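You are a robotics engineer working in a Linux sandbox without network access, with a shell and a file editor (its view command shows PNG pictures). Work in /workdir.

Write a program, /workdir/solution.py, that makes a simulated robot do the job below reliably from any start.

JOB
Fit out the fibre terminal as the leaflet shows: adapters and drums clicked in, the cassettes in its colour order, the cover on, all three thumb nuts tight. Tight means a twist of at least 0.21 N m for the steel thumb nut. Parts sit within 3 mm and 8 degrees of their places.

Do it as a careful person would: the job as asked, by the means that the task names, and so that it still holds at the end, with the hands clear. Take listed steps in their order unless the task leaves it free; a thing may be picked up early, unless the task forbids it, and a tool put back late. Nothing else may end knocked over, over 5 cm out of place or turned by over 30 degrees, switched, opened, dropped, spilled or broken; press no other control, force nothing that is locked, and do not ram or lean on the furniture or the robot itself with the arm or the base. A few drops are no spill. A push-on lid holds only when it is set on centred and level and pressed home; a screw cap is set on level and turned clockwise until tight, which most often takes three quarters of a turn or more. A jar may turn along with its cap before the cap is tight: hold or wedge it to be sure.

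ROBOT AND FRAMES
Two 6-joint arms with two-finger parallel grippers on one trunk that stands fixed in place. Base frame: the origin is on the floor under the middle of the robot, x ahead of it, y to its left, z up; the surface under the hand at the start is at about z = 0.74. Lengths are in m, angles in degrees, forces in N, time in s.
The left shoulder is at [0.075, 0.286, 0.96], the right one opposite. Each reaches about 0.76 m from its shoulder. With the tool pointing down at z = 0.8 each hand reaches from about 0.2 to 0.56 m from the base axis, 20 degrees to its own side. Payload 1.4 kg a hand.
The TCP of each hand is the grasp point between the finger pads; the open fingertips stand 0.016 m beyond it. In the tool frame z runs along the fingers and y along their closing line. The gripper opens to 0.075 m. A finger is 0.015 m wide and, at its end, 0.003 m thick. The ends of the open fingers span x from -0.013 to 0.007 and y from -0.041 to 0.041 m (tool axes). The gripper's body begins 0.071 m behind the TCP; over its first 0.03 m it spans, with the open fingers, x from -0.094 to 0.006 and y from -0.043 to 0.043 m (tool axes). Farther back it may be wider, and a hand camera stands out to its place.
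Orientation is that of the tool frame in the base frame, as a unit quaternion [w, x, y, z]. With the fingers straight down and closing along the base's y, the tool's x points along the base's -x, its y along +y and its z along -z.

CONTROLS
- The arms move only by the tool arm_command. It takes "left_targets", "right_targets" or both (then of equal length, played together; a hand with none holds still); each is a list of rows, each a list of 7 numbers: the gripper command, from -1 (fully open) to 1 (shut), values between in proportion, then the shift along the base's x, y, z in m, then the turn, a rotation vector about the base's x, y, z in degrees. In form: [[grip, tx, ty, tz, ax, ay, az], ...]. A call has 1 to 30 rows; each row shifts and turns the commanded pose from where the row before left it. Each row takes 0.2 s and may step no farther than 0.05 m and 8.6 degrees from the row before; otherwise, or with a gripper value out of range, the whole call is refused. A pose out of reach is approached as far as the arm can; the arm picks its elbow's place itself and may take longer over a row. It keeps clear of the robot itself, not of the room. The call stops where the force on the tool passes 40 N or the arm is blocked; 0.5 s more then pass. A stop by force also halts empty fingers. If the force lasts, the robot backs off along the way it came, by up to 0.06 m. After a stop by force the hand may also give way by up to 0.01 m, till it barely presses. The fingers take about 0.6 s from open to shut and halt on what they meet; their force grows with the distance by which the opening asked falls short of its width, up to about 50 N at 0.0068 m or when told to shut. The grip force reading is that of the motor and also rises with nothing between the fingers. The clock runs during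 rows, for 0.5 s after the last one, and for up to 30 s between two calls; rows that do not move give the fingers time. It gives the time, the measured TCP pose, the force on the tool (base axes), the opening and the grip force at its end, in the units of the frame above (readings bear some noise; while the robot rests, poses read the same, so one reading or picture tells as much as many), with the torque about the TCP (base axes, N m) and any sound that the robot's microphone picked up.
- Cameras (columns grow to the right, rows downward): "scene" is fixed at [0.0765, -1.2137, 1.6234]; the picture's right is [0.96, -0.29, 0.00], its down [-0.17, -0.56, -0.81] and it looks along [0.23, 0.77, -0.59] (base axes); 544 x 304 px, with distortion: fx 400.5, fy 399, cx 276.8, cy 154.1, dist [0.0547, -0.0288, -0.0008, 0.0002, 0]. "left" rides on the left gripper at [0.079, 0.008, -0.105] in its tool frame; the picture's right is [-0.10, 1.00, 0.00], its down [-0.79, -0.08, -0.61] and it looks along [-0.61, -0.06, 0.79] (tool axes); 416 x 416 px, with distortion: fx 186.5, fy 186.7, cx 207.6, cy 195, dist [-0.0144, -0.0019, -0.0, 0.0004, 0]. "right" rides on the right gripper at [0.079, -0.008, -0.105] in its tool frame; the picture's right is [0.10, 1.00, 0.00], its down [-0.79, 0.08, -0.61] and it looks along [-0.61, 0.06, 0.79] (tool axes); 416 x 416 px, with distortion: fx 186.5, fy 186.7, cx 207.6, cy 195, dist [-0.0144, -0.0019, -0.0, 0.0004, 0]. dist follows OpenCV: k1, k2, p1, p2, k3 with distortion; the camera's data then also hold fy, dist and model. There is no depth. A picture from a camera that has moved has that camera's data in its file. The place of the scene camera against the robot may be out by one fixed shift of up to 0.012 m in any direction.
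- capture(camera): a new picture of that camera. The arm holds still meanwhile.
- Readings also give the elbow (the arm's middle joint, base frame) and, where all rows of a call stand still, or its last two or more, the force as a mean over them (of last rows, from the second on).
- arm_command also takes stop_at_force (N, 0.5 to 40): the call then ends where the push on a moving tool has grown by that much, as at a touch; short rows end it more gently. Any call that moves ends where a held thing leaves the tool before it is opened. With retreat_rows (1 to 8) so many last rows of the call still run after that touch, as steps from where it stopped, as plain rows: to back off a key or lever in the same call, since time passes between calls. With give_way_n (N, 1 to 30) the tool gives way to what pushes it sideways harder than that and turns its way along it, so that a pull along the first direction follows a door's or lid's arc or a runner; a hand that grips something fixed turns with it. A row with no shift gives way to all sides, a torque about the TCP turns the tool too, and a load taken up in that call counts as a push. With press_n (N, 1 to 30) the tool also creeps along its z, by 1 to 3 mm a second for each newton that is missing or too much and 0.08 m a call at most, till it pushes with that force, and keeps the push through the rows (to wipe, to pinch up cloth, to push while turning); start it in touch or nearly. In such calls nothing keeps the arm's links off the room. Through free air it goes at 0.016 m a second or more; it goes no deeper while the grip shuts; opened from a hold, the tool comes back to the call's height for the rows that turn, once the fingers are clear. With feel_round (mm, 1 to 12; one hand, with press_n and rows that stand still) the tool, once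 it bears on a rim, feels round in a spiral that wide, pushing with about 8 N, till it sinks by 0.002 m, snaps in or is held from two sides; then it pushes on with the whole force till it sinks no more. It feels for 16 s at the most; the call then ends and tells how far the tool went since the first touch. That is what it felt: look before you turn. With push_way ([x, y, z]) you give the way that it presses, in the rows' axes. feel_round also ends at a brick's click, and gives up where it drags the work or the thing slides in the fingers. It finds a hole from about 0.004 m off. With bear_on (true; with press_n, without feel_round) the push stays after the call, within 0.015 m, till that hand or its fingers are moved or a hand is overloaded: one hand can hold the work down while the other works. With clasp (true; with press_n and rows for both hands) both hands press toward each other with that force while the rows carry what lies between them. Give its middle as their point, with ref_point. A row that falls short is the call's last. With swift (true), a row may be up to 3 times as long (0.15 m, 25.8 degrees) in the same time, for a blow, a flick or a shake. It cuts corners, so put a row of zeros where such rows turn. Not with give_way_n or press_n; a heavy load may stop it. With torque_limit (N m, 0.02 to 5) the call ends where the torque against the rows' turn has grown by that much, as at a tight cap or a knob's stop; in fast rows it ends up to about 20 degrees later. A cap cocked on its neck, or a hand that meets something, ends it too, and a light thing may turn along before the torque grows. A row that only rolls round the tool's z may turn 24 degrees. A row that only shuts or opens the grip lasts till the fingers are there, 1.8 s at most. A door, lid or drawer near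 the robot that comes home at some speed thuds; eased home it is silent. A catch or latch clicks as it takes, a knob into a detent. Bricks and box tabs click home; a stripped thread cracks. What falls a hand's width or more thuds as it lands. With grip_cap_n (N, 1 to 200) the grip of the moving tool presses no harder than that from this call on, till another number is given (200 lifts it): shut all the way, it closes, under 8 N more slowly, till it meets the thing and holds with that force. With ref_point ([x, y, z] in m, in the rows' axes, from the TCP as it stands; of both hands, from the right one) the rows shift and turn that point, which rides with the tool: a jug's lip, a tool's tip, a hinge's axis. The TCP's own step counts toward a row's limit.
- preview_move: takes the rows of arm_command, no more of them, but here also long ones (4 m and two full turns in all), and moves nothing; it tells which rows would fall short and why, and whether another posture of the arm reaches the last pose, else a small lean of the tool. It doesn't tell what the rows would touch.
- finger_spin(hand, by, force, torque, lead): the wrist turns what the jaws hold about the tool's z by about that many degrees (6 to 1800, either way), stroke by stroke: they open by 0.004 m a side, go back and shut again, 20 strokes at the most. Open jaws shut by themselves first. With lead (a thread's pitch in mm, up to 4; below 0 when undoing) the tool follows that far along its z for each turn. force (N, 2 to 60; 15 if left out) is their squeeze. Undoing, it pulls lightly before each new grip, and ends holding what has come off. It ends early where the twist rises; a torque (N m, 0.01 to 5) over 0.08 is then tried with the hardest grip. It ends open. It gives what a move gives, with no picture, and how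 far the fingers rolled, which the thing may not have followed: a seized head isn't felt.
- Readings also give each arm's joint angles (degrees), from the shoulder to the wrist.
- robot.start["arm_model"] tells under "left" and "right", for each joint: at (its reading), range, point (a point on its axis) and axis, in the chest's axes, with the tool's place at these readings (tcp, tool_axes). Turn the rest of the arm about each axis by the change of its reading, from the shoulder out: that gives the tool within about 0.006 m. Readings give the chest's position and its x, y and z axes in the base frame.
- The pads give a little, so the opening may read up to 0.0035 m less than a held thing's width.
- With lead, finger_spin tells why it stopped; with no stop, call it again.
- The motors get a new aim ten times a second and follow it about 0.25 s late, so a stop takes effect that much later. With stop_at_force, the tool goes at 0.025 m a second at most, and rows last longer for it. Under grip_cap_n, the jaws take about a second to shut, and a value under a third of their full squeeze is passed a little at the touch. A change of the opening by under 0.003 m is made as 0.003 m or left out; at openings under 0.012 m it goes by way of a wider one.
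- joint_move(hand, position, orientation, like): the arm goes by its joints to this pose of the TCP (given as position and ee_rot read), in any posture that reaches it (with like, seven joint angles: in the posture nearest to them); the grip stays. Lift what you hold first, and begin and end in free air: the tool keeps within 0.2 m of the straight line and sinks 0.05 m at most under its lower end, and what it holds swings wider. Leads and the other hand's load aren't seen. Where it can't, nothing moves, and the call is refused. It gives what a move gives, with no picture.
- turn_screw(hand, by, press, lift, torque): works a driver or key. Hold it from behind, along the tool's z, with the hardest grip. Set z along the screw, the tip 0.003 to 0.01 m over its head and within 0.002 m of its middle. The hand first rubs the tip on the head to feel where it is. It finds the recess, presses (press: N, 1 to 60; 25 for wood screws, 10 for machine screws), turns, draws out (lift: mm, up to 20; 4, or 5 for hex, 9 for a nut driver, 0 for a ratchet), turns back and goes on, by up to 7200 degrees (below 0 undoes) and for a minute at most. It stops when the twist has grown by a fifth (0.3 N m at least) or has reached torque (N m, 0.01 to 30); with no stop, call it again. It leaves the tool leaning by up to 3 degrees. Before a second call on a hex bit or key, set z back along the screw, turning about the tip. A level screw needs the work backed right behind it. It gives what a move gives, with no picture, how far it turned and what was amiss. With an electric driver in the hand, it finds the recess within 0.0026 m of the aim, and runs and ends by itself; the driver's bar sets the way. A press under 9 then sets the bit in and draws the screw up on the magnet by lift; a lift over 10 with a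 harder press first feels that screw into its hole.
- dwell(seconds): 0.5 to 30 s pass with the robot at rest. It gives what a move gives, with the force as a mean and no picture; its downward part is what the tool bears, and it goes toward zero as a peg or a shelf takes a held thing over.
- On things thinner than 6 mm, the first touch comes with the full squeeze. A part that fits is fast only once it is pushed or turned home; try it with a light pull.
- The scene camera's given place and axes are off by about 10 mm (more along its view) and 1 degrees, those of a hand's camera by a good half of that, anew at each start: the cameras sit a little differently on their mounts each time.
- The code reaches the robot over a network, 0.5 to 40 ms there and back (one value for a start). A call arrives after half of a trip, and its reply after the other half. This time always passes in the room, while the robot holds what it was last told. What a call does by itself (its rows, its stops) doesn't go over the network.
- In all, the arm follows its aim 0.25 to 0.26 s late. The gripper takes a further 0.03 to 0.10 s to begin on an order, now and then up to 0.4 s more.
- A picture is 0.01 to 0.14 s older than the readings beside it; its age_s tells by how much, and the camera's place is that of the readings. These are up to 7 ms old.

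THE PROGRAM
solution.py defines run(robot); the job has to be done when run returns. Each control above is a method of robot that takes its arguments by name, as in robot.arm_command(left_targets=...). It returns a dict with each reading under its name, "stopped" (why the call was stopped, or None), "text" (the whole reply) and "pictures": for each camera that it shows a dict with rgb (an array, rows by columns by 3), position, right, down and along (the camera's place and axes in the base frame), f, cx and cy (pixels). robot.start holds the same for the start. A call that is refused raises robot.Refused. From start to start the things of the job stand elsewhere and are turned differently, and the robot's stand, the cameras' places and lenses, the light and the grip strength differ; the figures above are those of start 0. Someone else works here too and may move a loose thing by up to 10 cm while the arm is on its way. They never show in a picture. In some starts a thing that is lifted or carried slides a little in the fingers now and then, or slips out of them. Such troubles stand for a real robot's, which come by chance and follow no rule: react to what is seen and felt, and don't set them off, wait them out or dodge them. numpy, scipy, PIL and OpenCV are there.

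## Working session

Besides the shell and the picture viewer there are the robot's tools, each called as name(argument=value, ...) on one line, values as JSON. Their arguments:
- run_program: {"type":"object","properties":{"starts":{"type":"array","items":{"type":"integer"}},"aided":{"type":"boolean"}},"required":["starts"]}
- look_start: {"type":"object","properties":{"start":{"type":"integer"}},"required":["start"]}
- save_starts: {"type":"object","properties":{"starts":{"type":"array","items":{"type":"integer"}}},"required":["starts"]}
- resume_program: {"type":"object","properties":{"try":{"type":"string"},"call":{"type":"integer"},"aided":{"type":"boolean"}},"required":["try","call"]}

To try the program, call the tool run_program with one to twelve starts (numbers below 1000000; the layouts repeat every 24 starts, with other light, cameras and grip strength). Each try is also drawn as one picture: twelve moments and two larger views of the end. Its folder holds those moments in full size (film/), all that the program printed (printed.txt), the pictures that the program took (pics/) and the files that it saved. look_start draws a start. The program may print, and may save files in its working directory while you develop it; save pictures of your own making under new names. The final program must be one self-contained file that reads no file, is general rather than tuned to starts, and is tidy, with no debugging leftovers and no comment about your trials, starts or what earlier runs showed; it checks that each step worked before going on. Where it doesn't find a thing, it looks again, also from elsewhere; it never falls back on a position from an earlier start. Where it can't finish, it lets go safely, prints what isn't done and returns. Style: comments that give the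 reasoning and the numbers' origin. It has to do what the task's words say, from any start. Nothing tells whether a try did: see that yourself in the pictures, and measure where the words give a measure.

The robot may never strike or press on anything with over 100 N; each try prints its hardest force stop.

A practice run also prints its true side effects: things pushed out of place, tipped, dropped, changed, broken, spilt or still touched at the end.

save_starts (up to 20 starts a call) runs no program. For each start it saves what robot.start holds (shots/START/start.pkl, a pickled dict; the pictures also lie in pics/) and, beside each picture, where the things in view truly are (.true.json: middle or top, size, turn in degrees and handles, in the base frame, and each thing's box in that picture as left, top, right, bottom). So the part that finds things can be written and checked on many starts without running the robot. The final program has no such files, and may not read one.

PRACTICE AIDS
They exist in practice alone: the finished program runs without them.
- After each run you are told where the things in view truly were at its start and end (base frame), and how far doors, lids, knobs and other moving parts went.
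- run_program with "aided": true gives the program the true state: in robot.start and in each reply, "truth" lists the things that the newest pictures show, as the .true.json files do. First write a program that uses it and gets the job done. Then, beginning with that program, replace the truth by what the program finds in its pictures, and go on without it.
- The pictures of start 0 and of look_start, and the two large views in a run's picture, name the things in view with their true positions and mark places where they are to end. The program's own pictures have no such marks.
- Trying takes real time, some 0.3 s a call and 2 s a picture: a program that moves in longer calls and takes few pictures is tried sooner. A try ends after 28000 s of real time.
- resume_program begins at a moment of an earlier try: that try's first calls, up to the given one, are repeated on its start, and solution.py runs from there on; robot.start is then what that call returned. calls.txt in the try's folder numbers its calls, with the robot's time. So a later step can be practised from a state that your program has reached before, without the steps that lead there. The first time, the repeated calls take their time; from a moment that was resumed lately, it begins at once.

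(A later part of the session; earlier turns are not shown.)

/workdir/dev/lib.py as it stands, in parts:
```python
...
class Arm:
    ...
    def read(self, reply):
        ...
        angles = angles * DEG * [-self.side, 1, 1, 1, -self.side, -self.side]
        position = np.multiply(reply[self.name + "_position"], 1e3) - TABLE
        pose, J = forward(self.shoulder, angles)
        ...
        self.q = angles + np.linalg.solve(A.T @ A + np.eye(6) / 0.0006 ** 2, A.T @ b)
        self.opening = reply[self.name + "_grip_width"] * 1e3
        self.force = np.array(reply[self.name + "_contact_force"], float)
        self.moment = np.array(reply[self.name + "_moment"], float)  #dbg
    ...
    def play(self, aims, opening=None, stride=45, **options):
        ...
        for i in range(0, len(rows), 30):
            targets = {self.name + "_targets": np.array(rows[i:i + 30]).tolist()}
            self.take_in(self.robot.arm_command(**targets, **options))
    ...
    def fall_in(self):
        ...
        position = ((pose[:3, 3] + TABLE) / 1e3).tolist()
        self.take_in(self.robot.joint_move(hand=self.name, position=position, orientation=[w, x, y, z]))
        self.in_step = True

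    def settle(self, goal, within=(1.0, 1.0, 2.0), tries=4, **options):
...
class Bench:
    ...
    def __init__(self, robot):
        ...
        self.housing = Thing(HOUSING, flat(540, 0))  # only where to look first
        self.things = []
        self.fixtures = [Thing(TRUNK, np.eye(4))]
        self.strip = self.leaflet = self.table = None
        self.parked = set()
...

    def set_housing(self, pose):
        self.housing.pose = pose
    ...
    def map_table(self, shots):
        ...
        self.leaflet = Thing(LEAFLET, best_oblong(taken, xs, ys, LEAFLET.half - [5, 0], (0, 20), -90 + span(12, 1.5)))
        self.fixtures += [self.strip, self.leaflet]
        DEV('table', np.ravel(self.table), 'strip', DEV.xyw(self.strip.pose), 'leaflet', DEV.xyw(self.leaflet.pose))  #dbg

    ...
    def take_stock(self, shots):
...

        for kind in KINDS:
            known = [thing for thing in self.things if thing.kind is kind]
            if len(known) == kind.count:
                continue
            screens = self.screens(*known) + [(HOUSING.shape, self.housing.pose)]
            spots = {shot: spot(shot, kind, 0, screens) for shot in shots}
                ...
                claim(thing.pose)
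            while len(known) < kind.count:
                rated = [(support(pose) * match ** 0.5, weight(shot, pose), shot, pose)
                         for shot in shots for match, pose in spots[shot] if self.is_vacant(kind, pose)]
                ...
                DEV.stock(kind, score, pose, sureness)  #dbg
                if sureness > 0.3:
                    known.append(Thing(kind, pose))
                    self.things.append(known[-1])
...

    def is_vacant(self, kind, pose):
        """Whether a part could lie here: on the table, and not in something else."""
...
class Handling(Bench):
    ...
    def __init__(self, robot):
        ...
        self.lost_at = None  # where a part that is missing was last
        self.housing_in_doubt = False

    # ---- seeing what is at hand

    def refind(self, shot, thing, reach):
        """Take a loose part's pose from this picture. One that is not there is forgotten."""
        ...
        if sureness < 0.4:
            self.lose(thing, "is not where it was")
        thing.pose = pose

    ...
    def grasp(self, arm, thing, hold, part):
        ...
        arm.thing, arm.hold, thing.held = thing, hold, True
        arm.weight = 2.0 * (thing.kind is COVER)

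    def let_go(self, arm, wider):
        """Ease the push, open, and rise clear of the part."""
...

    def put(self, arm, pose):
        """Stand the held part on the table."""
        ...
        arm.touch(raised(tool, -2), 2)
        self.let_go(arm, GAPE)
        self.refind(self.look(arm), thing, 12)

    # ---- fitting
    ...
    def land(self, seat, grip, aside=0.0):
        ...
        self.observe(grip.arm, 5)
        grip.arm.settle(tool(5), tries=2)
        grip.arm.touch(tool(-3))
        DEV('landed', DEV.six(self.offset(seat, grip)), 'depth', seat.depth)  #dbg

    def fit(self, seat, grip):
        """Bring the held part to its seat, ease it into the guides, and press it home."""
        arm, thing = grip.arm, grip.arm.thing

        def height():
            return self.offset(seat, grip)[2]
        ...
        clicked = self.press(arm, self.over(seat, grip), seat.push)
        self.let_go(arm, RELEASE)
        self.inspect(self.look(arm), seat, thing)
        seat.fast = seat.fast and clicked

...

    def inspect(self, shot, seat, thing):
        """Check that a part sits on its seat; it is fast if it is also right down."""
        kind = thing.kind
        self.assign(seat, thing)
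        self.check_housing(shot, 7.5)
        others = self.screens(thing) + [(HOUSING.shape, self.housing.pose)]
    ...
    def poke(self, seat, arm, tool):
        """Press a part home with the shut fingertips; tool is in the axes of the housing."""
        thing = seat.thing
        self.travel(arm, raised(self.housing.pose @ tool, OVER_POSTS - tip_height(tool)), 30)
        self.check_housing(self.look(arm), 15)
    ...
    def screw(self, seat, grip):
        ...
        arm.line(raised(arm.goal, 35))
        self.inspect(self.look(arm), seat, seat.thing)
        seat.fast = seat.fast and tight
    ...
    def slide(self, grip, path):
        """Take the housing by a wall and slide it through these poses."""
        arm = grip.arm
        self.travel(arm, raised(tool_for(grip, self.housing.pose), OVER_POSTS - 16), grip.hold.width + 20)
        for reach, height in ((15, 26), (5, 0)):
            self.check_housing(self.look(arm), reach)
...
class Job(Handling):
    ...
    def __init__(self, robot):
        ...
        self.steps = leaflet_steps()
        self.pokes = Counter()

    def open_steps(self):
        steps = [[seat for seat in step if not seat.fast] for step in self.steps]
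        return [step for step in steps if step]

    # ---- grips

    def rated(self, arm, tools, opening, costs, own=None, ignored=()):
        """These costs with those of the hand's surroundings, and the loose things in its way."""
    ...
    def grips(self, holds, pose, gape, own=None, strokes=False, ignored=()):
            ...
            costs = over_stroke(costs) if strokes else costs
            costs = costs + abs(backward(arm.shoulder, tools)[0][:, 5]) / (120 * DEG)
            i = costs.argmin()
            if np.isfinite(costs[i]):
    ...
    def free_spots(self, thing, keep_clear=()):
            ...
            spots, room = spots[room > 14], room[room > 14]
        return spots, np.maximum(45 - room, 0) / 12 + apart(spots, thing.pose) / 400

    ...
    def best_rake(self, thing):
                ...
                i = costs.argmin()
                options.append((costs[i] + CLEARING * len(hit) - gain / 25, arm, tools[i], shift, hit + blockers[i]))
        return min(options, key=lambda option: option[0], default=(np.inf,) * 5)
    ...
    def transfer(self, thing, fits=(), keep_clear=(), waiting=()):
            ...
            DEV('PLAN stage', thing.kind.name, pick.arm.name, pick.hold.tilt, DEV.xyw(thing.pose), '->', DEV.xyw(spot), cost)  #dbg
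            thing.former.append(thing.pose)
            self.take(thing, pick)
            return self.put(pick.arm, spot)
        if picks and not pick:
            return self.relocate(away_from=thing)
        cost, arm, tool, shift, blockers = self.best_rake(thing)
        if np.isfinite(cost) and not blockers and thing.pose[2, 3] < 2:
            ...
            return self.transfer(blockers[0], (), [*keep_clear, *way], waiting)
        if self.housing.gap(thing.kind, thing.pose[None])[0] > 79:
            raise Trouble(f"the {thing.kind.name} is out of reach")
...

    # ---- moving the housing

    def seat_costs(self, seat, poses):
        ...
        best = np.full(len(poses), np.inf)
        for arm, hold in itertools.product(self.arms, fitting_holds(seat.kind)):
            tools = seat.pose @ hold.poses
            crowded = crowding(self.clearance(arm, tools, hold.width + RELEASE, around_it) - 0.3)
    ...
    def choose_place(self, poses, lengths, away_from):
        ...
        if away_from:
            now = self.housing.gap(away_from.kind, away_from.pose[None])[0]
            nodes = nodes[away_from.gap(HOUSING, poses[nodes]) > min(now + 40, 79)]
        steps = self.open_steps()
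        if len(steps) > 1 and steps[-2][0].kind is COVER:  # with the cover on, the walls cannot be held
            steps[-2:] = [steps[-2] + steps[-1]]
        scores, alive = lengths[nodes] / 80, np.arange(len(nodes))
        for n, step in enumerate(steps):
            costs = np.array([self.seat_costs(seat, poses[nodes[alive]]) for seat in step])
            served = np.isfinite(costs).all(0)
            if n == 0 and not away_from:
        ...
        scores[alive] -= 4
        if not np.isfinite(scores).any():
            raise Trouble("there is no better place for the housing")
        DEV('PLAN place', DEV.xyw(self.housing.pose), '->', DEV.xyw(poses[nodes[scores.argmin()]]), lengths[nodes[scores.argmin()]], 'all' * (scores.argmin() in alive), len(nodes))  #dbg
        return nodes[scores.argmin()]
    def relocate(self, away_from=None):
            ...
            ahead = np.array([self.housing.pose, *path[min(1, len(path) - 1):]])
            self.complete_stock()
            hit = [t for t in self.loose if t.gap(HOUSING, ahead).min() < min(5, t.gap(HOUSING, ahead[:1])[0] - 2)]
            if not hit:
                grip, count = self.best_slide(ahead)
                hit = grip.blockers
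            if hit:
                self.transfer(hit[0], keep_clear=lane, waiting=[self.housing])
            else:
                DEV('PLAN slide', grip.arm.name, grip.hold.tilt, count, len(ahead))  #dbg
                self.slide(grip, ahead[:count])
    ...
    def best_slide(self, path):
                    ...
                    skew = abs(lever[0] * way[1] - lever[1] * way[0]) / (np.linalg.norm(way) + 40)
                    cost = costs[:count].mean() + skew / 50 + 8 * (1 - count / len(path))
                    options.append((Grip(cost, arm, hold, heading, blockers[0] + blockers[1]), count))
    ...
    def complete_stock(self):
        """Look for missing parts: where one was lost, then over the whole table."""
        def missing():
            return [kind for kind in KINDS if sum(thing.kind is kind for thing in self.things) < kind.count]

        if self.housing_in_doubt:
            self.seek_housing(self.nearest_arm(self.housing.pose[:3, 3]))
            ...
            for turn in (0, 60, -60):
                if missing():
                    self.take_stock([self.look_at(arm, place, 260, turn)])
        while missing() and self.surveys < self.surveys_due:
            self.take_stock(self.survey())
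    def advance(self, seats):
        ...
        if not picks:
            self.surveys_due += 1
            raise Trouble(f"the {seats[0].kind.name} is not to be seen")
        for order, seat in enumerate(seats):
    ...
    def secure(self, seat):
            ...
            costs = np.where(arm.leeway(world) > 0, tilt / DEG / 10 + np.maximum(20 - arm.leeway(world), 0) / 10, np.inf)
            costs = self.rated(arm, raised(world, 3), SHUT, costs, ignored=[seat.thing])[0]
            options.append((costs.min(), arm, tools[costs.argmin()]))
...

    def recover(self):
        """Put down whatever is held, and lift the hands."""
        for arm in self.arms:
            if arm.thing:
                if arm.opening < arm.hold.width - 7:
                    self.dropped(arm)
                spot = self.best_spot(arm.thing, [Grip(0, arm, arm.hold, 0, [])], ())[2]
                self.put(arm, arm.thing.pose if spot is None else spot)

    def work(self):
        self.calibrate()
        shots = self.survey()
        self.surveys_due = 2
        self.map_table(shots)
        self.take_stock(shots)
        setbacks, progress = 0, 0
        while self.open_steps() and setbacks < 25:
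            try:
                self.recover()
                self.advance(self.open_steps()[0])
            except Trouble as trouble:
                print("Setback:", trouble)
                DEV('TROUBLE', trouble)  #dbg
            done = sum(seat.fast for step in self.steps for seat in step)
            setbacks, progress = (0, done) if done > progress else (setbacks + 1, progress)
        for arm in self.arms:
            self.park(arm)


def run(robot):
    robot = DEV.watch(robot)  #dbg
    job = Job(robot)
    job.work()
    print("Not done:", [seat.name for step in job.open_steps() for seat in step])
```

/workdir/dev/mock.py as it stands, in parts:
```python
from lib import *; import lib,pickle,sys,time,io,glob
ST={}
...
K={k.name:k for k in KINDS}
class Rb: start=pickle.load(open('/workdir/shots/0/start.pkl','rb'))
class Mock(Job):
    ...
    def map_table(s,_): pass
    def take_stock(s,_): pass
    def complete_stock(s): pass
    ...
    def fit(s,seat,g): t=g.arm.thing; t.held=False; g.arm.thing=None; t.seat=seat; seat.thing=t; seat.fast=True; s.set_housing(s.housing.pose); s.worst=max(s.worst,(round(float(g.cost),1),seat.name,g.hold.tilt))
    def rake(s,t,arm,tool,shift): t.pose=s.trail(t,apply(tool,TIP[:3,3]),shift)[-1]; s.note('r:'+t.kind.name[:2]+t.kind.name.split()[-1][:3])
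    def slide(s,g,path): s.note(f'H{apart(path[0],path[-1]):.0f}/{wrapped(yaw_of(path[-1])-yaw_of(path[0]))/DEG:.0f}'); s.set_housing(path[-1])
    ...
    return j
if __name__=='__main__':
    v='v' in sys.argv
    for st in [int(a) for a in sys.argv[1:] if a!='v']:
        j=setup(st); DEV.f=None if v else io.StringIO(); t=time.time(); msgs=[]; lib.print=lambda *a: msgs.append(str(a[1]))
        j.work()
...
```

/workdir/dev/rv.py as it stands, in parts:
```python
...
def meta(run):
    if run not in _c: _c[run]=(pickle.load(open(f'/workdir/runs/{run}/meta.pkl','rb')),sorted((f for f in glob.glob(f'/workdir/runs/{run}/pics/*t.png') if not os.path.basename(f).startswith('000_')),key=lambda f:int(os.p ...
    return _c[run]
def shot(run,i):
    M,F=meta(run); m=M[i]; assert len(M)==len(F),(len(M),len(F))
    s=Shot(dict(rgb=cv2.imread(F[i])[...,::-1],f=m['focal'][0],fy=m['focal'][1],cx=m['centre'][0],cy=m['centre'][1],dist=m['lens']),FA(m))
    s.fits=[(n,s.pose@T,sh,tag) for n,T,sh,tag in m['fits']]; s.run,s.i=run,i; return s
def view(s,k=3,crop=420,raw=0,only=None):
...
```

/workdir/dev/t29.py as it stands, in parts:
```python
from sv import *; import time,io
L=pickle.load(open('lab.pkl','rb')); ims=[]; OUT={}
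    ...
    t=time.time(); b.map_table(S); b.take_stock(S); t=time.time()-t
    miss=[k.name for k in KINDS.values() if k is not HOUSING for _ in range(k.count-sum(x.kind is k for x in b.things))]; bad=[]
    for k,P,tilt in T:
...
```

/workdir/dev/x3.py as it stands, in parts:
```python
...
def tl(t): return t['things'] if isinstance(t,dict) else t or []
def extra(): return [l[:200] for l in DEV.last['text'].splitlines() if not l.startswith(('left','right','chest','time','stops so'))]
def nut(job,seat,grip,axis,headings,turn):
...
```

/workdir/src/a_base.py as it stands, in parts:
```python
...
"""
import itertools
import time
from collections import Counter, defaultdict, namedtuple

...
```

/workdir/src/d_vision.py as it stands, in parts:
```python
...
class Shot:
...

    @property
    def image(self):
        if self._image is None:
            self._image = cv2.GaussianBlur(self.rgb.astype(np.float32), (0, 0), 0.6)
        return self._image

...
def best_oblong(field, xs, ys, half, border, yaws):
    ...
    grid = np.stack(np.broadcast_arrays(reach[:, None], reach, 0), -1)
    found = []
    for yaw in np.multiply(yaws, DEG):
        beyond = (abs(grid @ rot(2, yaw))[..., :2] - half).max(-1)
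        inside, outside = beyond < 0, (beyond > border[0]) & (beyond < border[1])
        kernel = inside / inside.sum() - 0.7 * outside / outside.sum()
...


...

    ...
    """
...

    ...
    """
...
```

```bash
cd /workdir/dev; export OMP_NUM_THREADS=1 OPENBLAS_NUM_THREADS=1; cat > e4.py <<'EOF'
from ed import *
cut('''    def let_go(self, arm, wider):''','''    def put(self''','''    def let_go(self, arm, seat=None):
        """Open, on the table or on a seat, and rise clear of the part."""
        thing, arm.weight = arm.thing, 0.0
        thing.pose, thing.held, arm.thing = levelled(arm.load), False, None
        if seat:
            self.assign(seat, thing)
        arm.jaws(arm.hold.width + (RELEASE if seat else GAPE))
        arm.line(raised(arm.goal, thing.kind.height - arm.hold.tip + 35))

''')
sub('''        self.let_go(arm, GAPE)
        self.refind''','''        self.let_go(arm)
        self.refind''')
sub('''        self.let_go(arm, RELEASE)
        self.inspect(self.look(arm), seat, thing)
''','''        self.let_go(arm, seat)
        self.inspect(self.look(arm), seat)
''')
sub('''        arm, thing = grip.arm, grip.arm.thing

        def height():''','''        arm = grip.arm

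        def height():''')
sub('''        self.let_go(arm, GAPE)
        self.assign(seat, thing)
''','''        self.let_go(arm, seat)
''')
sub('''        arm, thing = grip.arm, grip.arm.thing
        headings = self.stroke(seat, grip)[-16:]''','''        arm, headings = grip.arm, self.stroke(seat, grip)[-16:]''')
sub('''    def inspect(self, shot, seat, thing):''','''    def inspect(self, shot, seat):''')
sub('''        kind = thing.kind
        self.assign(seat, thing)
''','''        thing, kind, seat.fast = seat.thing, seat.kind, False
''')
sub('''        thing = seat.thing
        self.travel(arm, raised(self.housing.pose @ tool, OVER_POSTS''','''        self.travel(arm, raised(self.housing.pose @ tool, OVER_POSTS''')
sub('''        self.inspect(self.look(arm), seat, thing)
        return clicked''','''        self.inspect(self.look(arm), seat)
        return clicked''')
sub('self.inspect(self.look(arm), seat, seat.thing)','self.inspect(self.look(arm), seat)')
sub('''        grip.arm.settle(tool(5), tries=2)
''','''        grip.arm.settle(tool(5), tries=2)
        self.engaged = seat
''')
sub('''        self.housing_in_doubt = False

    # ---- seeing''','''        self.housing_in_doubt = False
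        self.taken_from = None  # where the part in hand lay
        self.engaged = None  # the seat that it has touched

    # ---- seeing''')
sub('''        arm.weight = 2.0 * (thing.kind is COVER)
''','''        arm.weight = 2.0 * (thing.kind is COVER)
        self.taken_from, self.engaged = levelled(part), None
''')
cut('''    def recover(self):''',None,'''    def recover(self):
        """Put down whatever is held. What is caught on its seat stays there, or it would lift the housing."""
        for arm in (arm for arm in self.arms if arm.thing):
            if arm.opening < arm.hold.width - 7:
                self.dropped(arm)
            if self.engaged:
                start = arm.goal = arm.tool
                arm.line(raised(start, 17))
                DEV('test lift', arm.tool[2, 3] - start[2, 3])  #dbg
                if arm.tool[2, 3] - start[2, 3] < 7:
                    arm.line(start)
                    return self.let_go(arm, self.engaged)
                self.engaged = None
            spot = self.best_spot(arm.thing, [Grip(0, arm, arm.hold, 0, [])], ())[2]
            self.put(arm, self.taken_from if spot is None else spot)

    def get_bearings(self):
        self.calibrate()
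        shots = self.survey()
        self.map_table(shots)
        self.take_stock(shots)

    def attempt(self, action):
        """Whether the action went through without a setback."""
        try:
            action()
            return True
        except (Trouble, self.refusal) as trouble:
            print("Setback:", trouble)
            DEV('TROUBLE', trouble)  #dbg
            self.unrest += 1
            return False
        except Exception:  #dbg
            DEV.crash()  #dbg
            self.unrest += 1  #dbg

    def work(self):
        """Go on till all is done, or till 30 actions in a row have brought no part home."""
        if not any(self.attempt(self.get_bearings) for _ in range(3)):
            return
        idle, done = 0, 0
        while self.open_steps() and idle < 30:
            if self.attempt(self.recover):
                self.attempt(lambda: self.advance(self.open_steps()[0]))
            count = sum(seat.fast for step in self.steps for seat in step)
            idle, self.unrest = (0, 0) if count > done else (idle + 1, self.unrest + 0.5 * (idle > 6))
            done = max(done, count)

    def finish(self):
        """Leave nothing in the hands, and both of them clear of the work."""
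        any(self.attempt(self.recover) for _ in range(3))
        for arm in self.arms:
            any(self.attempt(lambda: self.park(arm)) for _ in range(2))


def run(robot):
    robot = DEV.watch(robot)  #dbg
    job = Job(robot)
    DEV.job(job)  #dbg
    try:
        job.work()
    finally:
        job.finish()
    left = [seat.name for step in job.open_steps() for seat in step]
    print("Not done: " + ", ".join(left) if left else "The terminal is fitted out.")
    DEV.save()  #dbg
''')
sub('''        self.pokes = Counter()
''','''        self.pokes = Counter()
        self.refusal = robot.Refused
        self.surveys_due = 2
        self.unrest, self.chance = 0, np.random.default_rng(0)

    def varied(self, costs):
        """After setbacks the costs get a random share, so that the same attempt is not repeated."""
        return costs + 0.8 * min(self.unrest, 4) * self.chance.random(np.shape(costs))
''')
sub('''            costs = costs + abs(backward(arm.shoulder, tools)[0][:, 5]) / (120 * DEG)
''','''            costs = self.varied(costs + abs(backward(arm.shoulder, tools)[0][:, 5]) / (120 * DEG))
''')
sub('return spots, np.maximum(45 - room, 0) / 12 + apart(spots, thing.pose) / 400','return spots, self.varied(np.maximum(45 - room, 0) / 12 + apart(spots, thing.pose) / 400)')
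sub('options.append((costs[i] + CLEARING * len(hit) - gain / 25,','options.append((self.varied(costs[i] + CLEARING * len(hit) - gain / 25),')
sub('scores, alive = lengths[nodes] / 80, np.arange(len(nodes))','scores, alive = self.varied(lengths[nodes] / 80), np.arange(len(nodes))')
sub('cost = costs[:count].mean() + skew / 50 + 8 * (1 - count / len(path))','cost = self.varied(costs[:count].mean() + skew / 50 + 8 * (1 - count / len(path)))')
sub('costs = self.rated(arm, raised(world, 3), SHUT, costs, ignored=[seat.thing])[0]','costs = self.varied(self.rated(arm, raised(world, 3), SHUT, costs, ignored=[seat.thing])[0])')
sub('''        self.take_in(self.robot.joint_move(hand=self.name, position=position, orientation=[w, x, y, z]))
        self.in_step = True
''','''        with contextlib.suppress(self.robot.Refused):  # then it is tried again on the next way
            self.take_in(self.robot.joint_move(hand=self.name, position=position, orientation=[w, x, y, z]))
            self.in_step = True
''')
sub('import itertools\nimport time\n','import contextlib\nimport itertools\nimport time\n')
sub('''        self.fixtures += [self.strip, self.leaflet]
''','''        self.fixtures[1:] = [self.strip, self.leaflet]
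''')
# take_stock: phantoms
sub('''                if sureness > 0.3:
''','''                if sureness > 0.42:
''')
EOF
python e4.py; cd ..; ./build; cd dev
cat > devtools.py <<'EOF'
import os, pickle, time, traceback, numpy as np, builtins
np.set_printoptions(precision=1,suppress=True,linewidth=190)
class Dev:
    def __init__(s):
        live='/runs/' in os.getcwd() or os.path.exists('.link')
        s.f=open('log.txt','w') if live else None; s.g=open('calls.log','w') if live else None
        s.meta=[]; s.t0=time.time(); s.truth=None; s.clock=0; s.n=0; s.hook=lambda job: None; s.nut=lambda *a: None; s.saved=0
    def __call__(s,*a):
        builtins.print(f'[{s.clock:.0f}s c{s.n} p{len(s.meta)-1}]',*[round(float(x),2) if isinstance(x,(float,np.floating)) else x for x in a],file=s.f,flush=True)
    def shot(s,shot):
        shot.index=len(s.meta); s.meta.append(dict(arm=shot.arm.name,q=shot.q,opening=shot.opening,focal=shot.focal,centre=shot.centre,lens=shot.lens,mount=shot.arm.mount,offsets=shot.arm.offsets,fits=[],time=s.clock,clutter=None,table=shot.arm.table_colour))
        if s.g and len(s.meta)%25==0: pickle.dump(s.meta,open('meta.pkl','wb'))
    def fit(s,shot,name,pose,share,tag=''):
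        if hasattr(shot,'index') and s.meta: s.meta[shot.index]['fits'].append((name,np.linalg.inv(shot.pose)@pose,share,tag)); s.meta[shot.index].update(mount=shot.arm.mount,offsets=shot.arm.offsets,table=shot.arm.table_colour)
    def six(s,v): return np.r_[v[:3],np.degrees(v[3:])]
    def xyw(s,T): return np.array([T[0,3],T[1,3],np.degrees(np.arctan2(T[1,0],T[0,0])),T[2,3],np.degrees(np.arccos(min(1,T[2,2])))]).round().astype(int)
    def stock(s,kind,score,pose,sure): s('stock',kind.name,score,sure,s.xyw(pose))
    def rest(s,kind,rated): pass
    def crash(s): s('CRASH',traceback.format_exc())
    def job(s,job): s.J=job; s.hook(job)
    def height(s,job,shot,seat):
        import lib; S=job.place_of(seat,0); P,sh=shot.search(lib.NUT.shape,lib.raised(S,lib.span(5,1)[:,None]+4),lib.SEATED); s.fit(shot,lib.NUT.name,P,sh,'nut'); s('height',s.six(lib.step_to(S,P))[2],sh)
    def watch(s,robot):
        class W:
            start=robot.start; Refused=robot.Refused
            def __getattr__(w,k):
                def f(**kw):
                    r=getattr(robot,k)(**kw); s.clock=r.get('time',s.clock); s.truth=r.get('truth',s.truth); s.last=r; s.n+=1
                    h=next((n for n in('left','right') if n+'_targets' in kw or n in(kw.get('hand'),kw.get('camera'))),'left'); rows=np.array(kw.get(h+'_targets',[[0]*7]))
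                    extra=[l[:200] for l in r['text'].splitlines() if not l.startswith(('left','right','chest','time','stops so','truth'))] if k!='capture' else ''
                    if s.g: builtins.print(s.n,f'{s.clock:.1f}',k[:3],h[0],len(rows),f'g{rows[-1,0]:.2f}',rows[:,1:4].sum(0)*1e3,rows[:,4:].sum(0),{a:b for a,b in kw.items() if np.isscalar(b) and a not in('hand','camera')} or '','>',np.array(r[h+'_position'])*1e3-[0,0,740],r[h+'_contact_force'],r[h+'_moment'],round(r[h+'_grip_width']*1e3,1),r[h+'_grasp_force'],extra or '',file=s.g,flush=True)
                    for l in extra:
                        if l.startswith('heard') and 'snap' not in l: s('HEARD',l)
                    return r
                return f
        s.truth=robot.start.get('truth'); return W()
    def save(s):
        if s.g: pickle.dump(s.meta,open('meta.pkl','wb'))
        s('cpu',time.process_time(),'wall',time.time()-s.t0)
DEV=Dev()
EOF
sed -i 's/assert len(M)==len(F),(len(M),len(F))/pass/; s/    s.fits=\[(n,s.pose@T/    s.arm.table_colour=m.get("table",np.log(TABLE_COLOUR)); s.fits=[(n,s.pose@T/' rv.py
python - <<'EOF'
s=open('mock.py').read()
s=s.replace("class Rb: start=","class Rb: Refused=KeyError; start=")
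s=s.replace("    def rake(s,t","    def start_thread(s,seat,g): s.fit(seat,g)\n    def rake(s,t")
s=s.replace("lambda *a: msgs.append(str(a[1]))","lambda *a: msgs.append(str(a[-1])); DEV.crash=lambda: (print(traceback.format_exc()),sys.exit())")
s=s.replace("import lib,pickle","import traceback,lib,pickle")
open('mock.py','w').write(s)
EOF
cat t29.out; python mock.py 0 1 2 3 4 5 6 7 8 9 10 11 2>&1 | cut -c1-330
```

```text
96 23s lo 0.70 orange cassette hi 0.72 capsule sure 0.72 brown cassette ['strip', 'closed'] []
99 24s lo 0.53 brown cassette hi 0.71 capsule sure 0.75 capsule ['strip', 'closed'] ['green adapter: d7 yaw0 z10 tilt 0/15']
100 22s lo 0.78 green adapter hi 0.78 capsule sure 0.61 capsule ['strip', 'closed'] []
101 24s lo 0.73 cover hi 0.42 capsule sure 0.57 capsule ['strip', 'closed'] []
104 23s lo 0.80 orange cassette hi 0.91 capsule sure 0.73 grommet ['strip', 'closed'] []
Traceback (most recent call last):
  File "/workdir/dev/mock.py", line 30, in <module>
    j=setup(st); DEV.f=None if v else io.StringIO(); t=time.time(); msgs=[]; lib.print=lambda *a: msgs.append(str(a[-1])); DEV.crash=lambda: (print(traceback.format_exc()),sys.exit())
  File "/workdir/dev/mock.py", line 21, in setup
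    d=ST[st]; j=Mock(Rb); j.acts=[]; j.worst=(0,'',0); j.housing.pose=d['H']; j.table=d['table']; j.strip=Thing(STRIP,d['strip']); j.leaflet=Thing(LEAFLET,d['leaflet']); j.fixtures+=[j.strip,j.leaflet]
      ~~^^^^
KeyError: 0
```

```bash
cd /workdir/dev; export OMP_NUM_THREADS=1 OPENBLAS_NUM_THREADS=1; python -c "
import pickle
for f in ('stock_96.pkl','stock_1.pkl'): print(list(pickle.load(open(f,'rb'))))"; sed -i 's/for f in (.stock_96.pkl.,.stock_1.pkl.): ST.update(pickle.load(open(f,.rb.)))/for f in ("stock_96.pkl","stock_1.pkl"): ST.update({k%24:v for k,v in pickle.load(open(f,"rb")).items()})/' mock.py; timeout 570 python mock.py 0 1 2 3 4 5 6 7 8 9 10 11 2>&1 | cut -c1-330; cat t29.out | cut -c1-200
```

```text
[96, 99, 100, 101, 104, 110, 111, 112, 114, 115, 116, 118]
[1, 2, 3, 7, 9, 12, 13, 14, 17, 18, 22, 23]
0 5s s:spspl s:orcas s:grcas s:brcas s:drdru (4.9, 'stack nut', 16) [] 
1 13s s:thnut H43/70 H38/10 s:spspl r:orcas r:brcas r:drdru s:drdru H26/-80 (4.8, 'left drum', 28) [] 
2 19s s:grada H38/0 s:grada r:grcas s:grcas H43/70 s:cocov (4.8, 'right drum', 35) ['right cover nut'] {'the thumb nut is out of reach'}
3 13s s:spspl r:orcas r:blcas r:blcas r:brcas H51/0 (5.9, 'splitter', 28) [] 
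4 12s s:grcas H51/10 s:orcas (4.8, 'brown cassette', 35) [] 
5 13s H62/60 r:orcas s:drdru r:brcas s:drdru s:thnut (5.0, 'splitter', 28) [] 
Traceback (most recent call last):
  File "/workdir/dev/mock.py", line 30, in <module>
    j=setup(st); DEV.f=None if v else io.StringIO(); t=time.time(); msgs=[]; lib.print=lambda *a: msgs.append(str(a[-1])); DEV.crash=lambda: (print(traceback.format_exc()),sys.exit())
  File "/workdir/dev/mock.py", line 21, in setup
    d=ST[st]; j=Mock(Rb); j.acts=[]; j.worst=(0,'',0); j.housing.pose=d['H']; j.table=d['table']; j.strip=Thing(STRIP,d['strip']); j.leaflet=Thing(LEAFLET,d['leaflet']); j.fixtures+=[j.strip,j.leaflet]
      ~~^^^^
KeyError: 6
96 23s lo 0.70 orange cassette hi 0.72 capsule sure 0.72 brown cassette ['strip', 'closed'] []
99 24s lo 0.53 brown cassette hi 0.71 capsule sure 0.75 capsule ['strip', 'closed'] ['green adapter: d7 yaw0 z10 tilt 0/15']
100 22s lo 0.78 green adapter hi 0.78 capsule sure 0.61 capsule ['strip', 'closed'] []
101 24s lo 0.73 cover hi 0.42 capsule sure 0.57 capsule ['strip', 'closed'] []
104 23s lo 0.80 orange cassette hi 0.91 capsule sure 0.73 grommet ['strip', 'closed'] []
110 23s lo 0.51 blue cassette hi 0.82 grommet sure 0.47 grommet ['strip', 'closed'] ['grommet: d344 yaw63 z0 tilt 0/0']
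111 22s lo 0.59 brown cassette hi 0.82 capsule sure 0.63 brown cassette ['strip', 'closed'] []
112 22s lo 0.67 orange cassette hi 0.90 capsule sure 0.69 orange cassette ['strip', 'closed'] []
114 24s lo 0.57 green adapter hi 0.74 capsule sure 0.55 capsule ['strip', 'closed'] ['capsule: d796 yaw0 z0 tilt 0/0', 'green adapter: d8 yaw0 z1 tilt 0/18']
```

```bash
cd /workdir/dev; export OMP_NUM_THREADS=1 OPENBLAS_NUM_THREADS=1; pkill -f t29.py; cat > e5.py <<'EOF'
from ed import *
sub('''    Its marks should show their colours, and a border round the first should not. The
    part's own flank or rim covers that border either at its top or at its foot, never both.
''','''    Its marks should show their colours, and a border round the first should not.
''')
sub('''    top, foot = (hits(colour, border + (LID if kind is COVER else z) * UP) for z in (kind.height, 0))
    spill, border_seen = share(top[0] & foot[0], top[1] & foot[1])
''','''    top, foot = (hits(colour, border + (LID if kind is COVER else z) * UP) for z in (kind.height, 0))
    # On the camera's side the part's flank shows, so there the border lies at its foot.
    # From close by it is less clear which side that is, and both heights have to agree.
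    middle = apply(poses, [points.mean(0)])
    facing = ((apply(poses, border) - middle) * (shot.pose[:3, 3] - middle))[..., :2].sum(-1) > 0
    spill, border_seen = share(*(top & foot if akin else np.where(facing, foot, top)))
''')
sub('(border_seen > 0.5)','(border_seen > 0.6)')
EOF
python e5.py; cd ..; ./build; cd dev; sed -i "s/for k in KINDS.values() if k is not HOUSING for/for k in lib.KINDS for/; s/^from sv import \*; import time,io/from sv import *; import time,io,lib/" t29.py; (python t29.py > t29.out 2>&1 &); timeout 570 python mock.py 7 8 9 12 13 14 15 16 17 18 19 20 22 23 2>&1 | cut -c1-330; cat t29.out | cut -c1-200
```

```text
7 94s s:thnut H38/0 s:grada s:thnut H51/-20 H16/0 H0/0 H0/0 H0/0 H0/0 H0/0 H0/0 H0/0 H0/0 H0/0 H0/0 H0/10 H16/-10 H38/20 H38/-20 H38/20 H38/-20 H16/0 H0/0 H0/10 H16/-10 H0/0 H26/30 H26/-30 H32/20 H32/-20 H16/0 H0/0 H16/0 (4.7, 'adapter 4', 35) ['splitter'] 
8 6s s:spspl s:thnut H52/-10 s:thnut (6.5, 'splitter', 28) [] 
9 13s s:thnut H62/-60 s:grada r:orcas r:grcas r:orcas r:brcas H26/50 (4.2, 'splitter', 35) [] 
12 44s H62/-10 r:orcas s:grcas r:orcas r:brcas H101/90 H26/10 s:cacap s:grgro s:thnut r:cocov H0/0 H0/0 H0/0 H0/0 H0/0 H0/0 H20/0 H0/0 H26/0 H0/0 H26/0 H16/-10 H0/0 H0/0 H43/10 s:cocov s:thnut s:thnut (5.6, 'brown cassette', 35) [] 
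13 18s H52/10 r:orcas r:orcas s:orcas H62/90 r:blcas r:brcas s:cacap H161/-30 s:drdru s:grgro s:thnut H88/-30 s:cocov s:thnut (4.8, 'adapter 4', 35) [] 
14 12s H62/-10 s:grcas r:brcas s:thnut s:thnut (5.0, 'brown cassette', 35) [] 
15 12s s:spspl H62/30 s:brcas s:drdru s:thnut (6.1, 'splitter', 28) [] 
16 13s s:blcas r:orcas s:orcas r:grcas s:grcas s:brcas H43/10 s:drdru s:thnut (5.0, 'splitter', 28) [] 
17 11s s:blcas r:orcas r:grcas r:orcas s:drdru H38/-70 r:drdru s:drdru r:cocov s:thnut (5.8, 'orange cassette', 35) [] 
18 6s s:grcas r:brcas s:thnut (5.1, 'brown cassette', 28) [] 
19 12s H48/0 r:orcas s:brcas (3.9, 'grommet 3', -8) [] 
20 15s s:spspl s:blcas s:orcas s:grcas r:brcas s:brcas H62/10 s:thnut (5.6, 'brown cassette', 35) [] 
22 13s H26/10 s:spspl r:orcas r:brcas s:drdru (5.2, 'brown cassette', 28) [] 
23 20s s:grada r:cocov s:grgro s:thnut r:cocov s:grgro r:cocov s:cocov H77/-20 H38/90 H89/20 r:blcas r:orcas r:orcas r:grcas r:orcas s:orcas r:brcas s:drdru H287/90 s:cocov s:thnut s:thnut (4.8, 'left cover nut', 16) [] 
96 24s lo 0.69 orange cassette hi 0.44 capsule sure 0.72 brown cassette [] []
99 27s lo 0.53 brown cassette hi 0.48 capsule sure 0.75 capsule [] ['green adapter: d7 yaw0 z10 tilt 0/15']
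100 27s lo 0.77 orange cassette hi 0.51 capsule sure 0.61 capsule [] []
101 25s lo 0.73 cover hi 0.60 capsule sure 0.57 capsule [] []
104 25s lo 0.79 orange cassette hi 0.42 thumb nut sure 0.72 grommet [] []
110 27s lo 0.51 blue cassette hi 0.82 grommet sure 0.47 grommet [] ['grommet: d344 yaw63 z0 tilt 0/0']
111 25s lo 0.59 brown cassette hi 0.44 capsule sure 0.63 brown cassette [] []
112 25s lo 0.65 orange cassette hi 0.55 capsule sure 0.69 orange cassette [] []
114 23s lo 0.56 green adapter hi 0.48 capsule sure 0.66 brown cassette [] ['green adapter: d8 yaw0 z1 tilt 0/18']
115 27s lo 0.50 brown cassette hi 0.38 capsule sure 0.57 capsule [] ['green adapter: d5 yaw0 z8 tilt 0/0', 'green adapter: d1 yaw1 z-8 tilt 0/0']
116 23s lo 0.65 brown cassette hi 0.14 grommet sure 0.81 grommet [] []
```

```bash
cd /workdir/dev; export OMP_NUM_THREADS=1 OPENBLAS_NUM_THREADS=1; cat > e6.py <<'EOF'
from ed import *
cut('''            while len(known) < kind.count:
                rated''','''    def is_vacant''','''            found = []
            while len(found) < kind.count - len(known) + 2:
                rated = [(support(pose) * match ** 0.5 * trust(pose), weight(shot, pose), shot, pose)
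                         for shot in shots for match, pose in spots[shot] if self.is_vacant(kind, pose)]
                score, _, shot, pose = max(rated, key=lambda r: r[0] * r[1] ** 0.3, default=(0, 0, 0, 0))
                if score < 0.25:
                    break
                claim(pose)
                pose, sureness = self.sight(shot, kind, pose, 4, screens, akin=False)
                DEV.stock(kind, score, pose, sureness)  #dbg
                found += [(score * sureness, pose)] if sureness > 0.42 else []
            for _, pose in sorted(found, key=lambda f: -f[0]):
                if kind in self.missing and self.is_vacant(kind, pose):
                    self.things.append(Thing(kind, pose))

''')
sub('''        for kind in KINDS:
            known = [thing for thing in self.things if thing.kind is kind]
            if len(known) == kind.count:
                continue
''','''        def trust(pose):
            return 0.6 ** sum(t.kind is kind and apart(t.pose, pose) < 20 for t in self.mirages)

        for kind in self.missing:
            known = [thing for thing in self.things if thing.kind is kind]
''')
sub('''    def set_housing(self, pose):''','''    @property
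    def missing(self):
        return [kind for kind in KINDS if sum(thing.kind is kind for thing in self.things) < kind.count]

    def set_housing(self, pose):''')
sub('''        self.things = []
''','''        self.things = []
        self.mirages = []  # things that a closer look did not find
''')
sub('''        def missing():
            return [kind for kind in KINDS if sum(thing.kind is kind for thing in self.things) < kind.count]

''','')
sub('if missing():','if self.missing:')
sub('while missing() and','while self.missing and')
sub('''            self.lose(thing, "is not where it was")
''','''            self.mirages.append(thing)
            self.lose(thing, "is not where it was")
''')
sub('''            self.surveys_due += 1
''','''            self.surveys_due, self.mirages = self.surveys + 1, []
''')
EOF
python e6.py; cd ..; ./build; cd dev; cat > mv.py <<'EOF'
from mock import *; from u import save,grid
def draw(j,tag=''):
    im=np.full((330,680,3),255,'u1'); px=lambda p:(np.c_[680-p[:,1],860-p[:,0]]/2*8).astype(np.int32)
    (a,b),(c,d)=j.table; cv2.polylines(im,[px(np.array([[a,b],[a,d],[c,d],[c,b]]))],True,(150,150,150),1,cv2.LINE_AA,3)
    for x in [j.housing]+j.things+j.fixtures[1:]:
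        cv2.polylines(im,[px(apply(x.pose,x.kind.outline))],True,(255,0,0) if x is j.housing else (0,0,0),1,cv2.LINE_AA,3)
        if not x.seat: cv2.putText(im,x.kind.name[:2],tuple(int(v) for v in px(x.pose[None,:3,3])[0]//8),0,.35,(0,0,255),1,cv2.LINE_AA)
    p=px(apply(j.housing.pose,np.array([[-94,-55,0],[94,-55,0]]))); cv2.polylines(im,[p],False,(0,160,0),2,cv2.LINE_AA,3)
    for a in j.arms: cv2.circle(im,tuple(int(v) for v in px(a.shoulder[None])[0]//8),265,(200,200,0),1)
    cv2.putText(im,tag,(3,14),0,.45,(255,0,0),1,cv2.LINE_AA); return im
if __name__=='__main__':
    ims=[]
    for a in sys.argv[1:]:
        st,n=map(int,a.split(':')); j=setup(st); adv=j.advance; c=[0]; DEV.f=None if n else io.StringIO(); lib.print=lambda *a:0
        def f(s):
            c[0]+=1
            if c[0]>n: raise KeyboardInterrupt
            adv(s)
        j.advance=f
        try: j.work()
        except KeyboardInterrupt: pass
        ims.append(draw(j,a))
    save('a',grid(ims,2))
EOF
python mv.py 7:0 7:11 2:0 2:40 2>&1 | grep -v "PLAN fit" | cut -c1-150 | head -40
```

```text
[0s c0 p-1] PLAN place [631 -70 -91   0   0] -> [599 -90 -91   0   0] 162.52  7000
[0s c0 p-1] PLAN stage thumb nut right 8 [479 -51   0   0   0] -> [ 471 -275    0    0    0] 0.68
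[0s c0 p-1] PLAN slide right 16 3 3
[0s c0 p-1] PLAN stage green adapter left 8 [505 198 -79   0   0] -> [496 100  45   0   0] 9.13
[0s c0 p-1] PLAN place [599 -90 -91   0   0] -> [ 567  -50 -111    0    0] 310.83  7000
[0s c0 p-1] PLAN stage thumb nut right 8 [ 430 -100    0    0    0] -> [ 396 -250    0    0    0] 0.44
[0s c0 p-1] PLAN slide left 16 4 4
[0s c0 p-1] PLAN place [ 567  -50 -111    0    0] -> [ 583  -50 -111    0    0] 26.63  5278
[0s c0 p-1] PLAN slide right 16 2 2
[0s c0 p-1] PLAN place [ 583  -50 -111    0    0] -> [ 583  -50 -111    0    0] 0.0  5310
[0s c0 p-1] PLAN slide right 0 2 2
[0s c0 p-1] PLAN place [ 583  -50 -111    0    0] -> [ 583  -50 -111    0    0] 0.0  5310
[0s c0 p-1] PLAN slide right 0 2 2
[0s c0 p-1] PLAN stage green adapter left 8 [387 242 -88   8   0] -> [370 -25 -90   0   0] 7.17
[0s c0 p-1] PLAN place [573 -13   3   0   0] -> [541   7   3   0   0] 61.94  7000
[0s c0 p-1] PLAN slide left 16 3 3
[0s c0 p-1] PLAN stage green adapter left 8 [458 272 -81   0   0] -> [ 370  -25 -135    0    0] 9.69
[0s c0 p-1] PLAN rake green cassette left [703 350  77   0   0] [-41.  -18.7   0. ] 146 0.58
[0s c0 p-1] PLAN stage green cassette left 49 [670 328  58   0   0] -> [545 275 -45   0   0] 14.83
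[0s c0 p-1] PLAN place [541   7   3   0   0] -> [525  47  73   0   0] 334.38 all 7000
[0s c0 p-1] PLAN slide left 16 11 11
[0s c0 p-1] PLAN stage cover right 8 [ 580 -285  -86    0    0] -> [ 545 -300   68    0    0] 10.77
[0s c0 p-1] TROUBLE the thumb nut is out of reach
[0s c0 p-1] TROUBLE the thumb nut is out of reach
[0s c0 p-1] TROUBLE the thumb nut is out of reach
[0s c0 p-1] TROUBLE the thumb nut is out of reach
[0s c0 p-1] TROUBLE the thumb nut is out of reach
[0s c0 p-1] TROUBLE the thumb nut is out of reach
[0s c0 p-1] TROUBLE the thumb nut is out of reach
[0s c0 p-1] TROUBLE the thumb nut is out of reach
[0s c0 p-1] TROUBLE the thumb nut is out of reach
[0s c0 p-1] TROUBLE the thumb nut is out of reach
[0s c0 p-1] TROUBLE the thumb nut is out of reach
[0s c0 p-1] TROUBLE the thumb nut is out of reach
[0s c0 p-1] TROUBLE the thumb nut is out of reach
[0s c0 p-1] TROUBLE the thumb nut is out of reach
```

View /workdir/v/a.png

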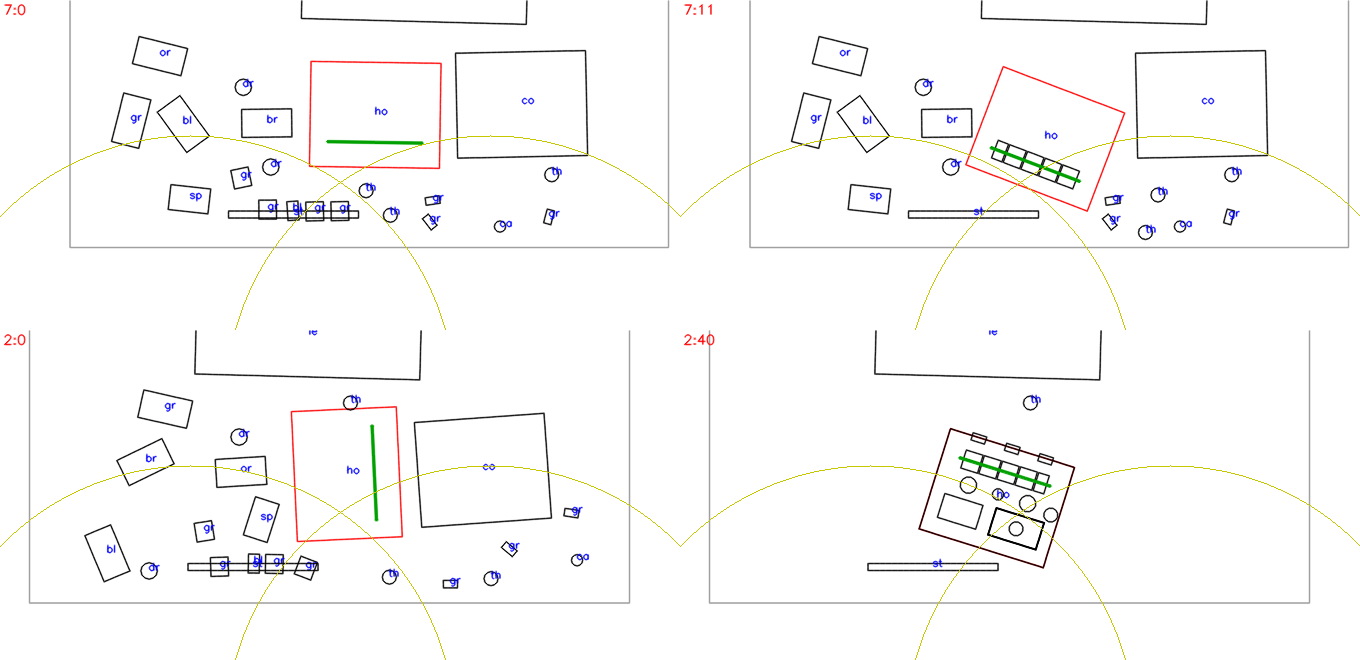

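```bash
cd /workdir/dev; export OMP_NUM_THREADS=1 OPENBLAS_NUM_THREADS=1; cat > e7.py <<'EOF'
from ed import *
sub('''            thing.former.append(thing.pose)
''','''            thing.former.append(thing.pose)
            self.errand = self.errand if self.errand and self.errand[0].kind is not thing.kind else None
''')
sub('''        if picks and not pick:
            return self.relocate(away_from=thing)
''','''        if picks and not pick and fits:
            # There is no room to pass it over, so the housing comes to an arm that can take it.
            self.fitters[thing.kind] = {pick.arm for pick in picks}
            return self.relocate()
''')
cut('''        if self.housing.gap(thing.kind, thing.pose[None])[0] > 79:''','''    # ---- moving the housing''','''        home = (min(SHOULDERS.values(), key=lambda s: abs(s[1] - thing.pose[1, 3])) - thing.pose[:3, 3]) * [1, 1, 0]
        way = [Thing(thing.kind, moved(thing.pose, home * length / np.linalg.norm(home))) for length in (0, 60, 120, 180)]
        if min(t.gap(HOUSING, self.housing.pose[None])[0] for t in way) > 70:
            self.mirages.append(thing)
            self.lose(thing, "is out of reach")
        self.errand = (thing, Thing(HOUSING, self.housing.pose))
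        self.relocate(away_from=way)

''')
sub('''            now = self.housing.gap(away_from.kind, away_from.pose[None])[0]
            nodes = nodes[away_from.gap(HOUSING, poses[nodes]) > min(now + 40, 79)]
''','''            room = np.min([thing.gap(HOUSING, poses[nodes]) for thing in away_from], 0)
            nodes = nodes[room > np.clip(room[0] + 40, 30, 75)]
''')
sub('''            costs = np.array([self.seat_costs(seat, poses[nodes[alive]]) for seat in step])
''','''            if not len(alive):
                break
            costs = np.array([self.seat_costs(seat, poses[nodes[alive]]) for seat in step])
''')
sub('''        for arm, hold in itertools.product(self.arms, fitting_holds(seat.kind)):
            tools = seat.pose @ hold.poses''','''        for arm, hold in itertools.product(self.fitters.get(seat.kind, self.arms), fitting_holds(seat.kind)):
            tools = seat.pose @ hold.poses''')
sub('''        self.refusal = robot.Refused
''','''        self.fitters = {}  # kinds that only these arms can get hold of
        self.errand = None  # a part that the housing has made way for, and the housing as it stood
        self.refusal = robot.Refused
''')
sub('''        self.complete_stock()
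        options, stray = [], []
''','''        self.complete_stock()
        if self.errand:
            wanted, place = self.errand
            near = [t for t in self.loose if t.kind is wanted.kind and apart(t.pose, wanted.pose) < 200]
            if near:
                return self.transfer(min(near, key=lambda t: apart(t.pose, wanted.pose)), keep_clear=[place])
            self.errand = None
        options, stray = [], []
''')
sub('''        if not np.isfinite(scores).any():
            raise Trouble("there is no better place for the housing")
''','''        scores[lengths[nodes] == 0] = np.inf
        if not np.isfinite(scores).any():
            self.fitters.clear()
            raise Trouble("there is no better place for the housing")
''')
sub('''        self.ahead''','''        self.ahead''') if 0 else 0
EOF
python e7.py; cd ..; ./build; cd dev; sed -i 's/    def take_stock(s,_): pass/    def take_stock(s,_): pass\n    def lose(s,t,why): raise Trouble(t.kind.name+why)/' mock.py; (timeout 560 python mock.py 2 7 12 13 23 9 > m1.out 2>&1 &); timeout 500 python mock.py 0 1 3 4 5 8 14 15 16 17 18 19 20 22 2>&1 | cut -c1-330; cat m1.out | cut -c1-330;  cat t29.out | cut -c1-200 | tail -n +12
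```

```text
0 6s s:spspl s:orcas s:grcas s:brcas s:drdru (4.9, 'stack nut', 16) [] 
1 15s s:thnut H43/70 H38/10 s:spspl r:orcas r:brcas r:drdru s:drdru H26/-80 (4.8, 'left drum', 28) [] 
3 14s s:spspl r:orcas r:blcas r:blcas r:brcas H51/0 (5.9, 'splitter', 28) [] 
4 13s s:grcas H51/10 s:orcas (4.8, 'brown cassette', 35) [] 
5 14s H62/60 r:orcas s:drdru r:brcas s:drdru s:thnut (5.0, 'splitter', 28) [] 
8 6s s:spspl s:thnut H136/-20 s:thnut (6.5, 'splitter', 28) [] 
14 12s H62/-10 s:grcas r:brcas s:thnut s:thnut (5.0, 'brown cassette', 35) [] 
15 11s s:spspl H62/30 s:brcas s:drdru s:thnut (6.1, 'splitter', 28) [] 
16 13s s:blcas r:orcas s:orcas r:grcas s:grcas s:brcas H43/10 s:drdru s:thnut (5.0, 'splitter', 28) [] 
17 13s s:blcas r:orcas r:grcas r:orcas s:drdru H38/-70 r:drdru s:drdru r:cocov s:thnut (5.8, 'orange cassette', 35) [] 
18 6s s:grcas r:brcas s:thnut (5.1, 'brown cassette', 28) [] 
19 11s H48/0 r:orcas s:brcas (3.9, 'grommet 3', -8) [] 
20 13s s:spspl s:blcas s:orcas s:grcas r:brcas s:brcas H62/10 s:thnut (5.6, 'brown cassette', 35) [] 
22 11s H26/60 r:orcas r:brcas s:drdru (3.4, 'right cover nut', 16) [] 
2 34s s:grada H38/0 s:grada r:grcas s:grcas H43/70 s:cocov (4.8, 'right drum', 35) ['right cover nut'] {'the housing cannot be held'}
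7 25s s:thnut H38/0 s:grada s:thnut H51/-20 r:brcas H48/-60 H26/-30 H32/-70 H38/-80 H16/-10 r:orcas s:thnut H43/-70 s:drdru H343/-10 r:cocov s:cocov s:cocov s:thnut s:thnut (6.2, 'stack nut', 16) [] 
12 18s H62/-10 r:orcas s:grcas r:orcas r:brcas H101/90 H26/10 s:cacap s:grgro s:thnut r:cocov H140/-10 s:thnut (5.6, 'brown cassette', 35) [] 
13 17s H52/10 r:orcas r:orcas s:orcas H62/90 r:blcas r:brcas s:cacap H161/-30 s:drdru s:grgro s:thnut H88/-30 s:cocov s:thnut (4.8, 'adapter 4', 35) [] 
23 20s s:grada r:cocov s:grgro s:thnut r:cocov s:grgro r:cocov s:cocov H77/-20 H38/90 H89/20 r:blcas r:orcas r:orcas r:grcas r:orcas s:orcas r:brcas s:drdru H287/90 s:cocov s:thnut s:thnut (4.8, 'left cover nut', 16) [] 
9 13s s:thnut H62/-60 s:grada r:orcas r:grcas r:orcas r:brcas H26/50 (4.2, 'splitter', 35) [] 
118 23s lo 0.46 drum hi 0.62 capsule sure 0.68 capsule [] ['green adapter: d7 yaw1 z9 tilt 0/25']
Traceback (most recent call last):
  File "/workdir/dev/t29.py", line 8, in <module>
    t=time.time(); b.map_table(S); b.take_stock(S); t=time.time()-t
                   ~~~~~~~~~~~^^^
  File "/workdir/dev/lib.py", line 1326, in map_table
    bare = share("table", 0)
  File "/workdir/dev/lib.py", line 1322, in share
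    votes = votes + weight * shot.sample(shot.pixels(grid), shot.colours[colour].astype(np.float32))
                                                            ^^^^^^^^^^^^
  File "/workdir/dev/lib.py", line 600, in colours
    ground = ground[self.shows(ground, self.clutter)]
                                       ^^^^^^^^^^^^
AttributeError: 'Shot' object has no attribute 'clutter'
```

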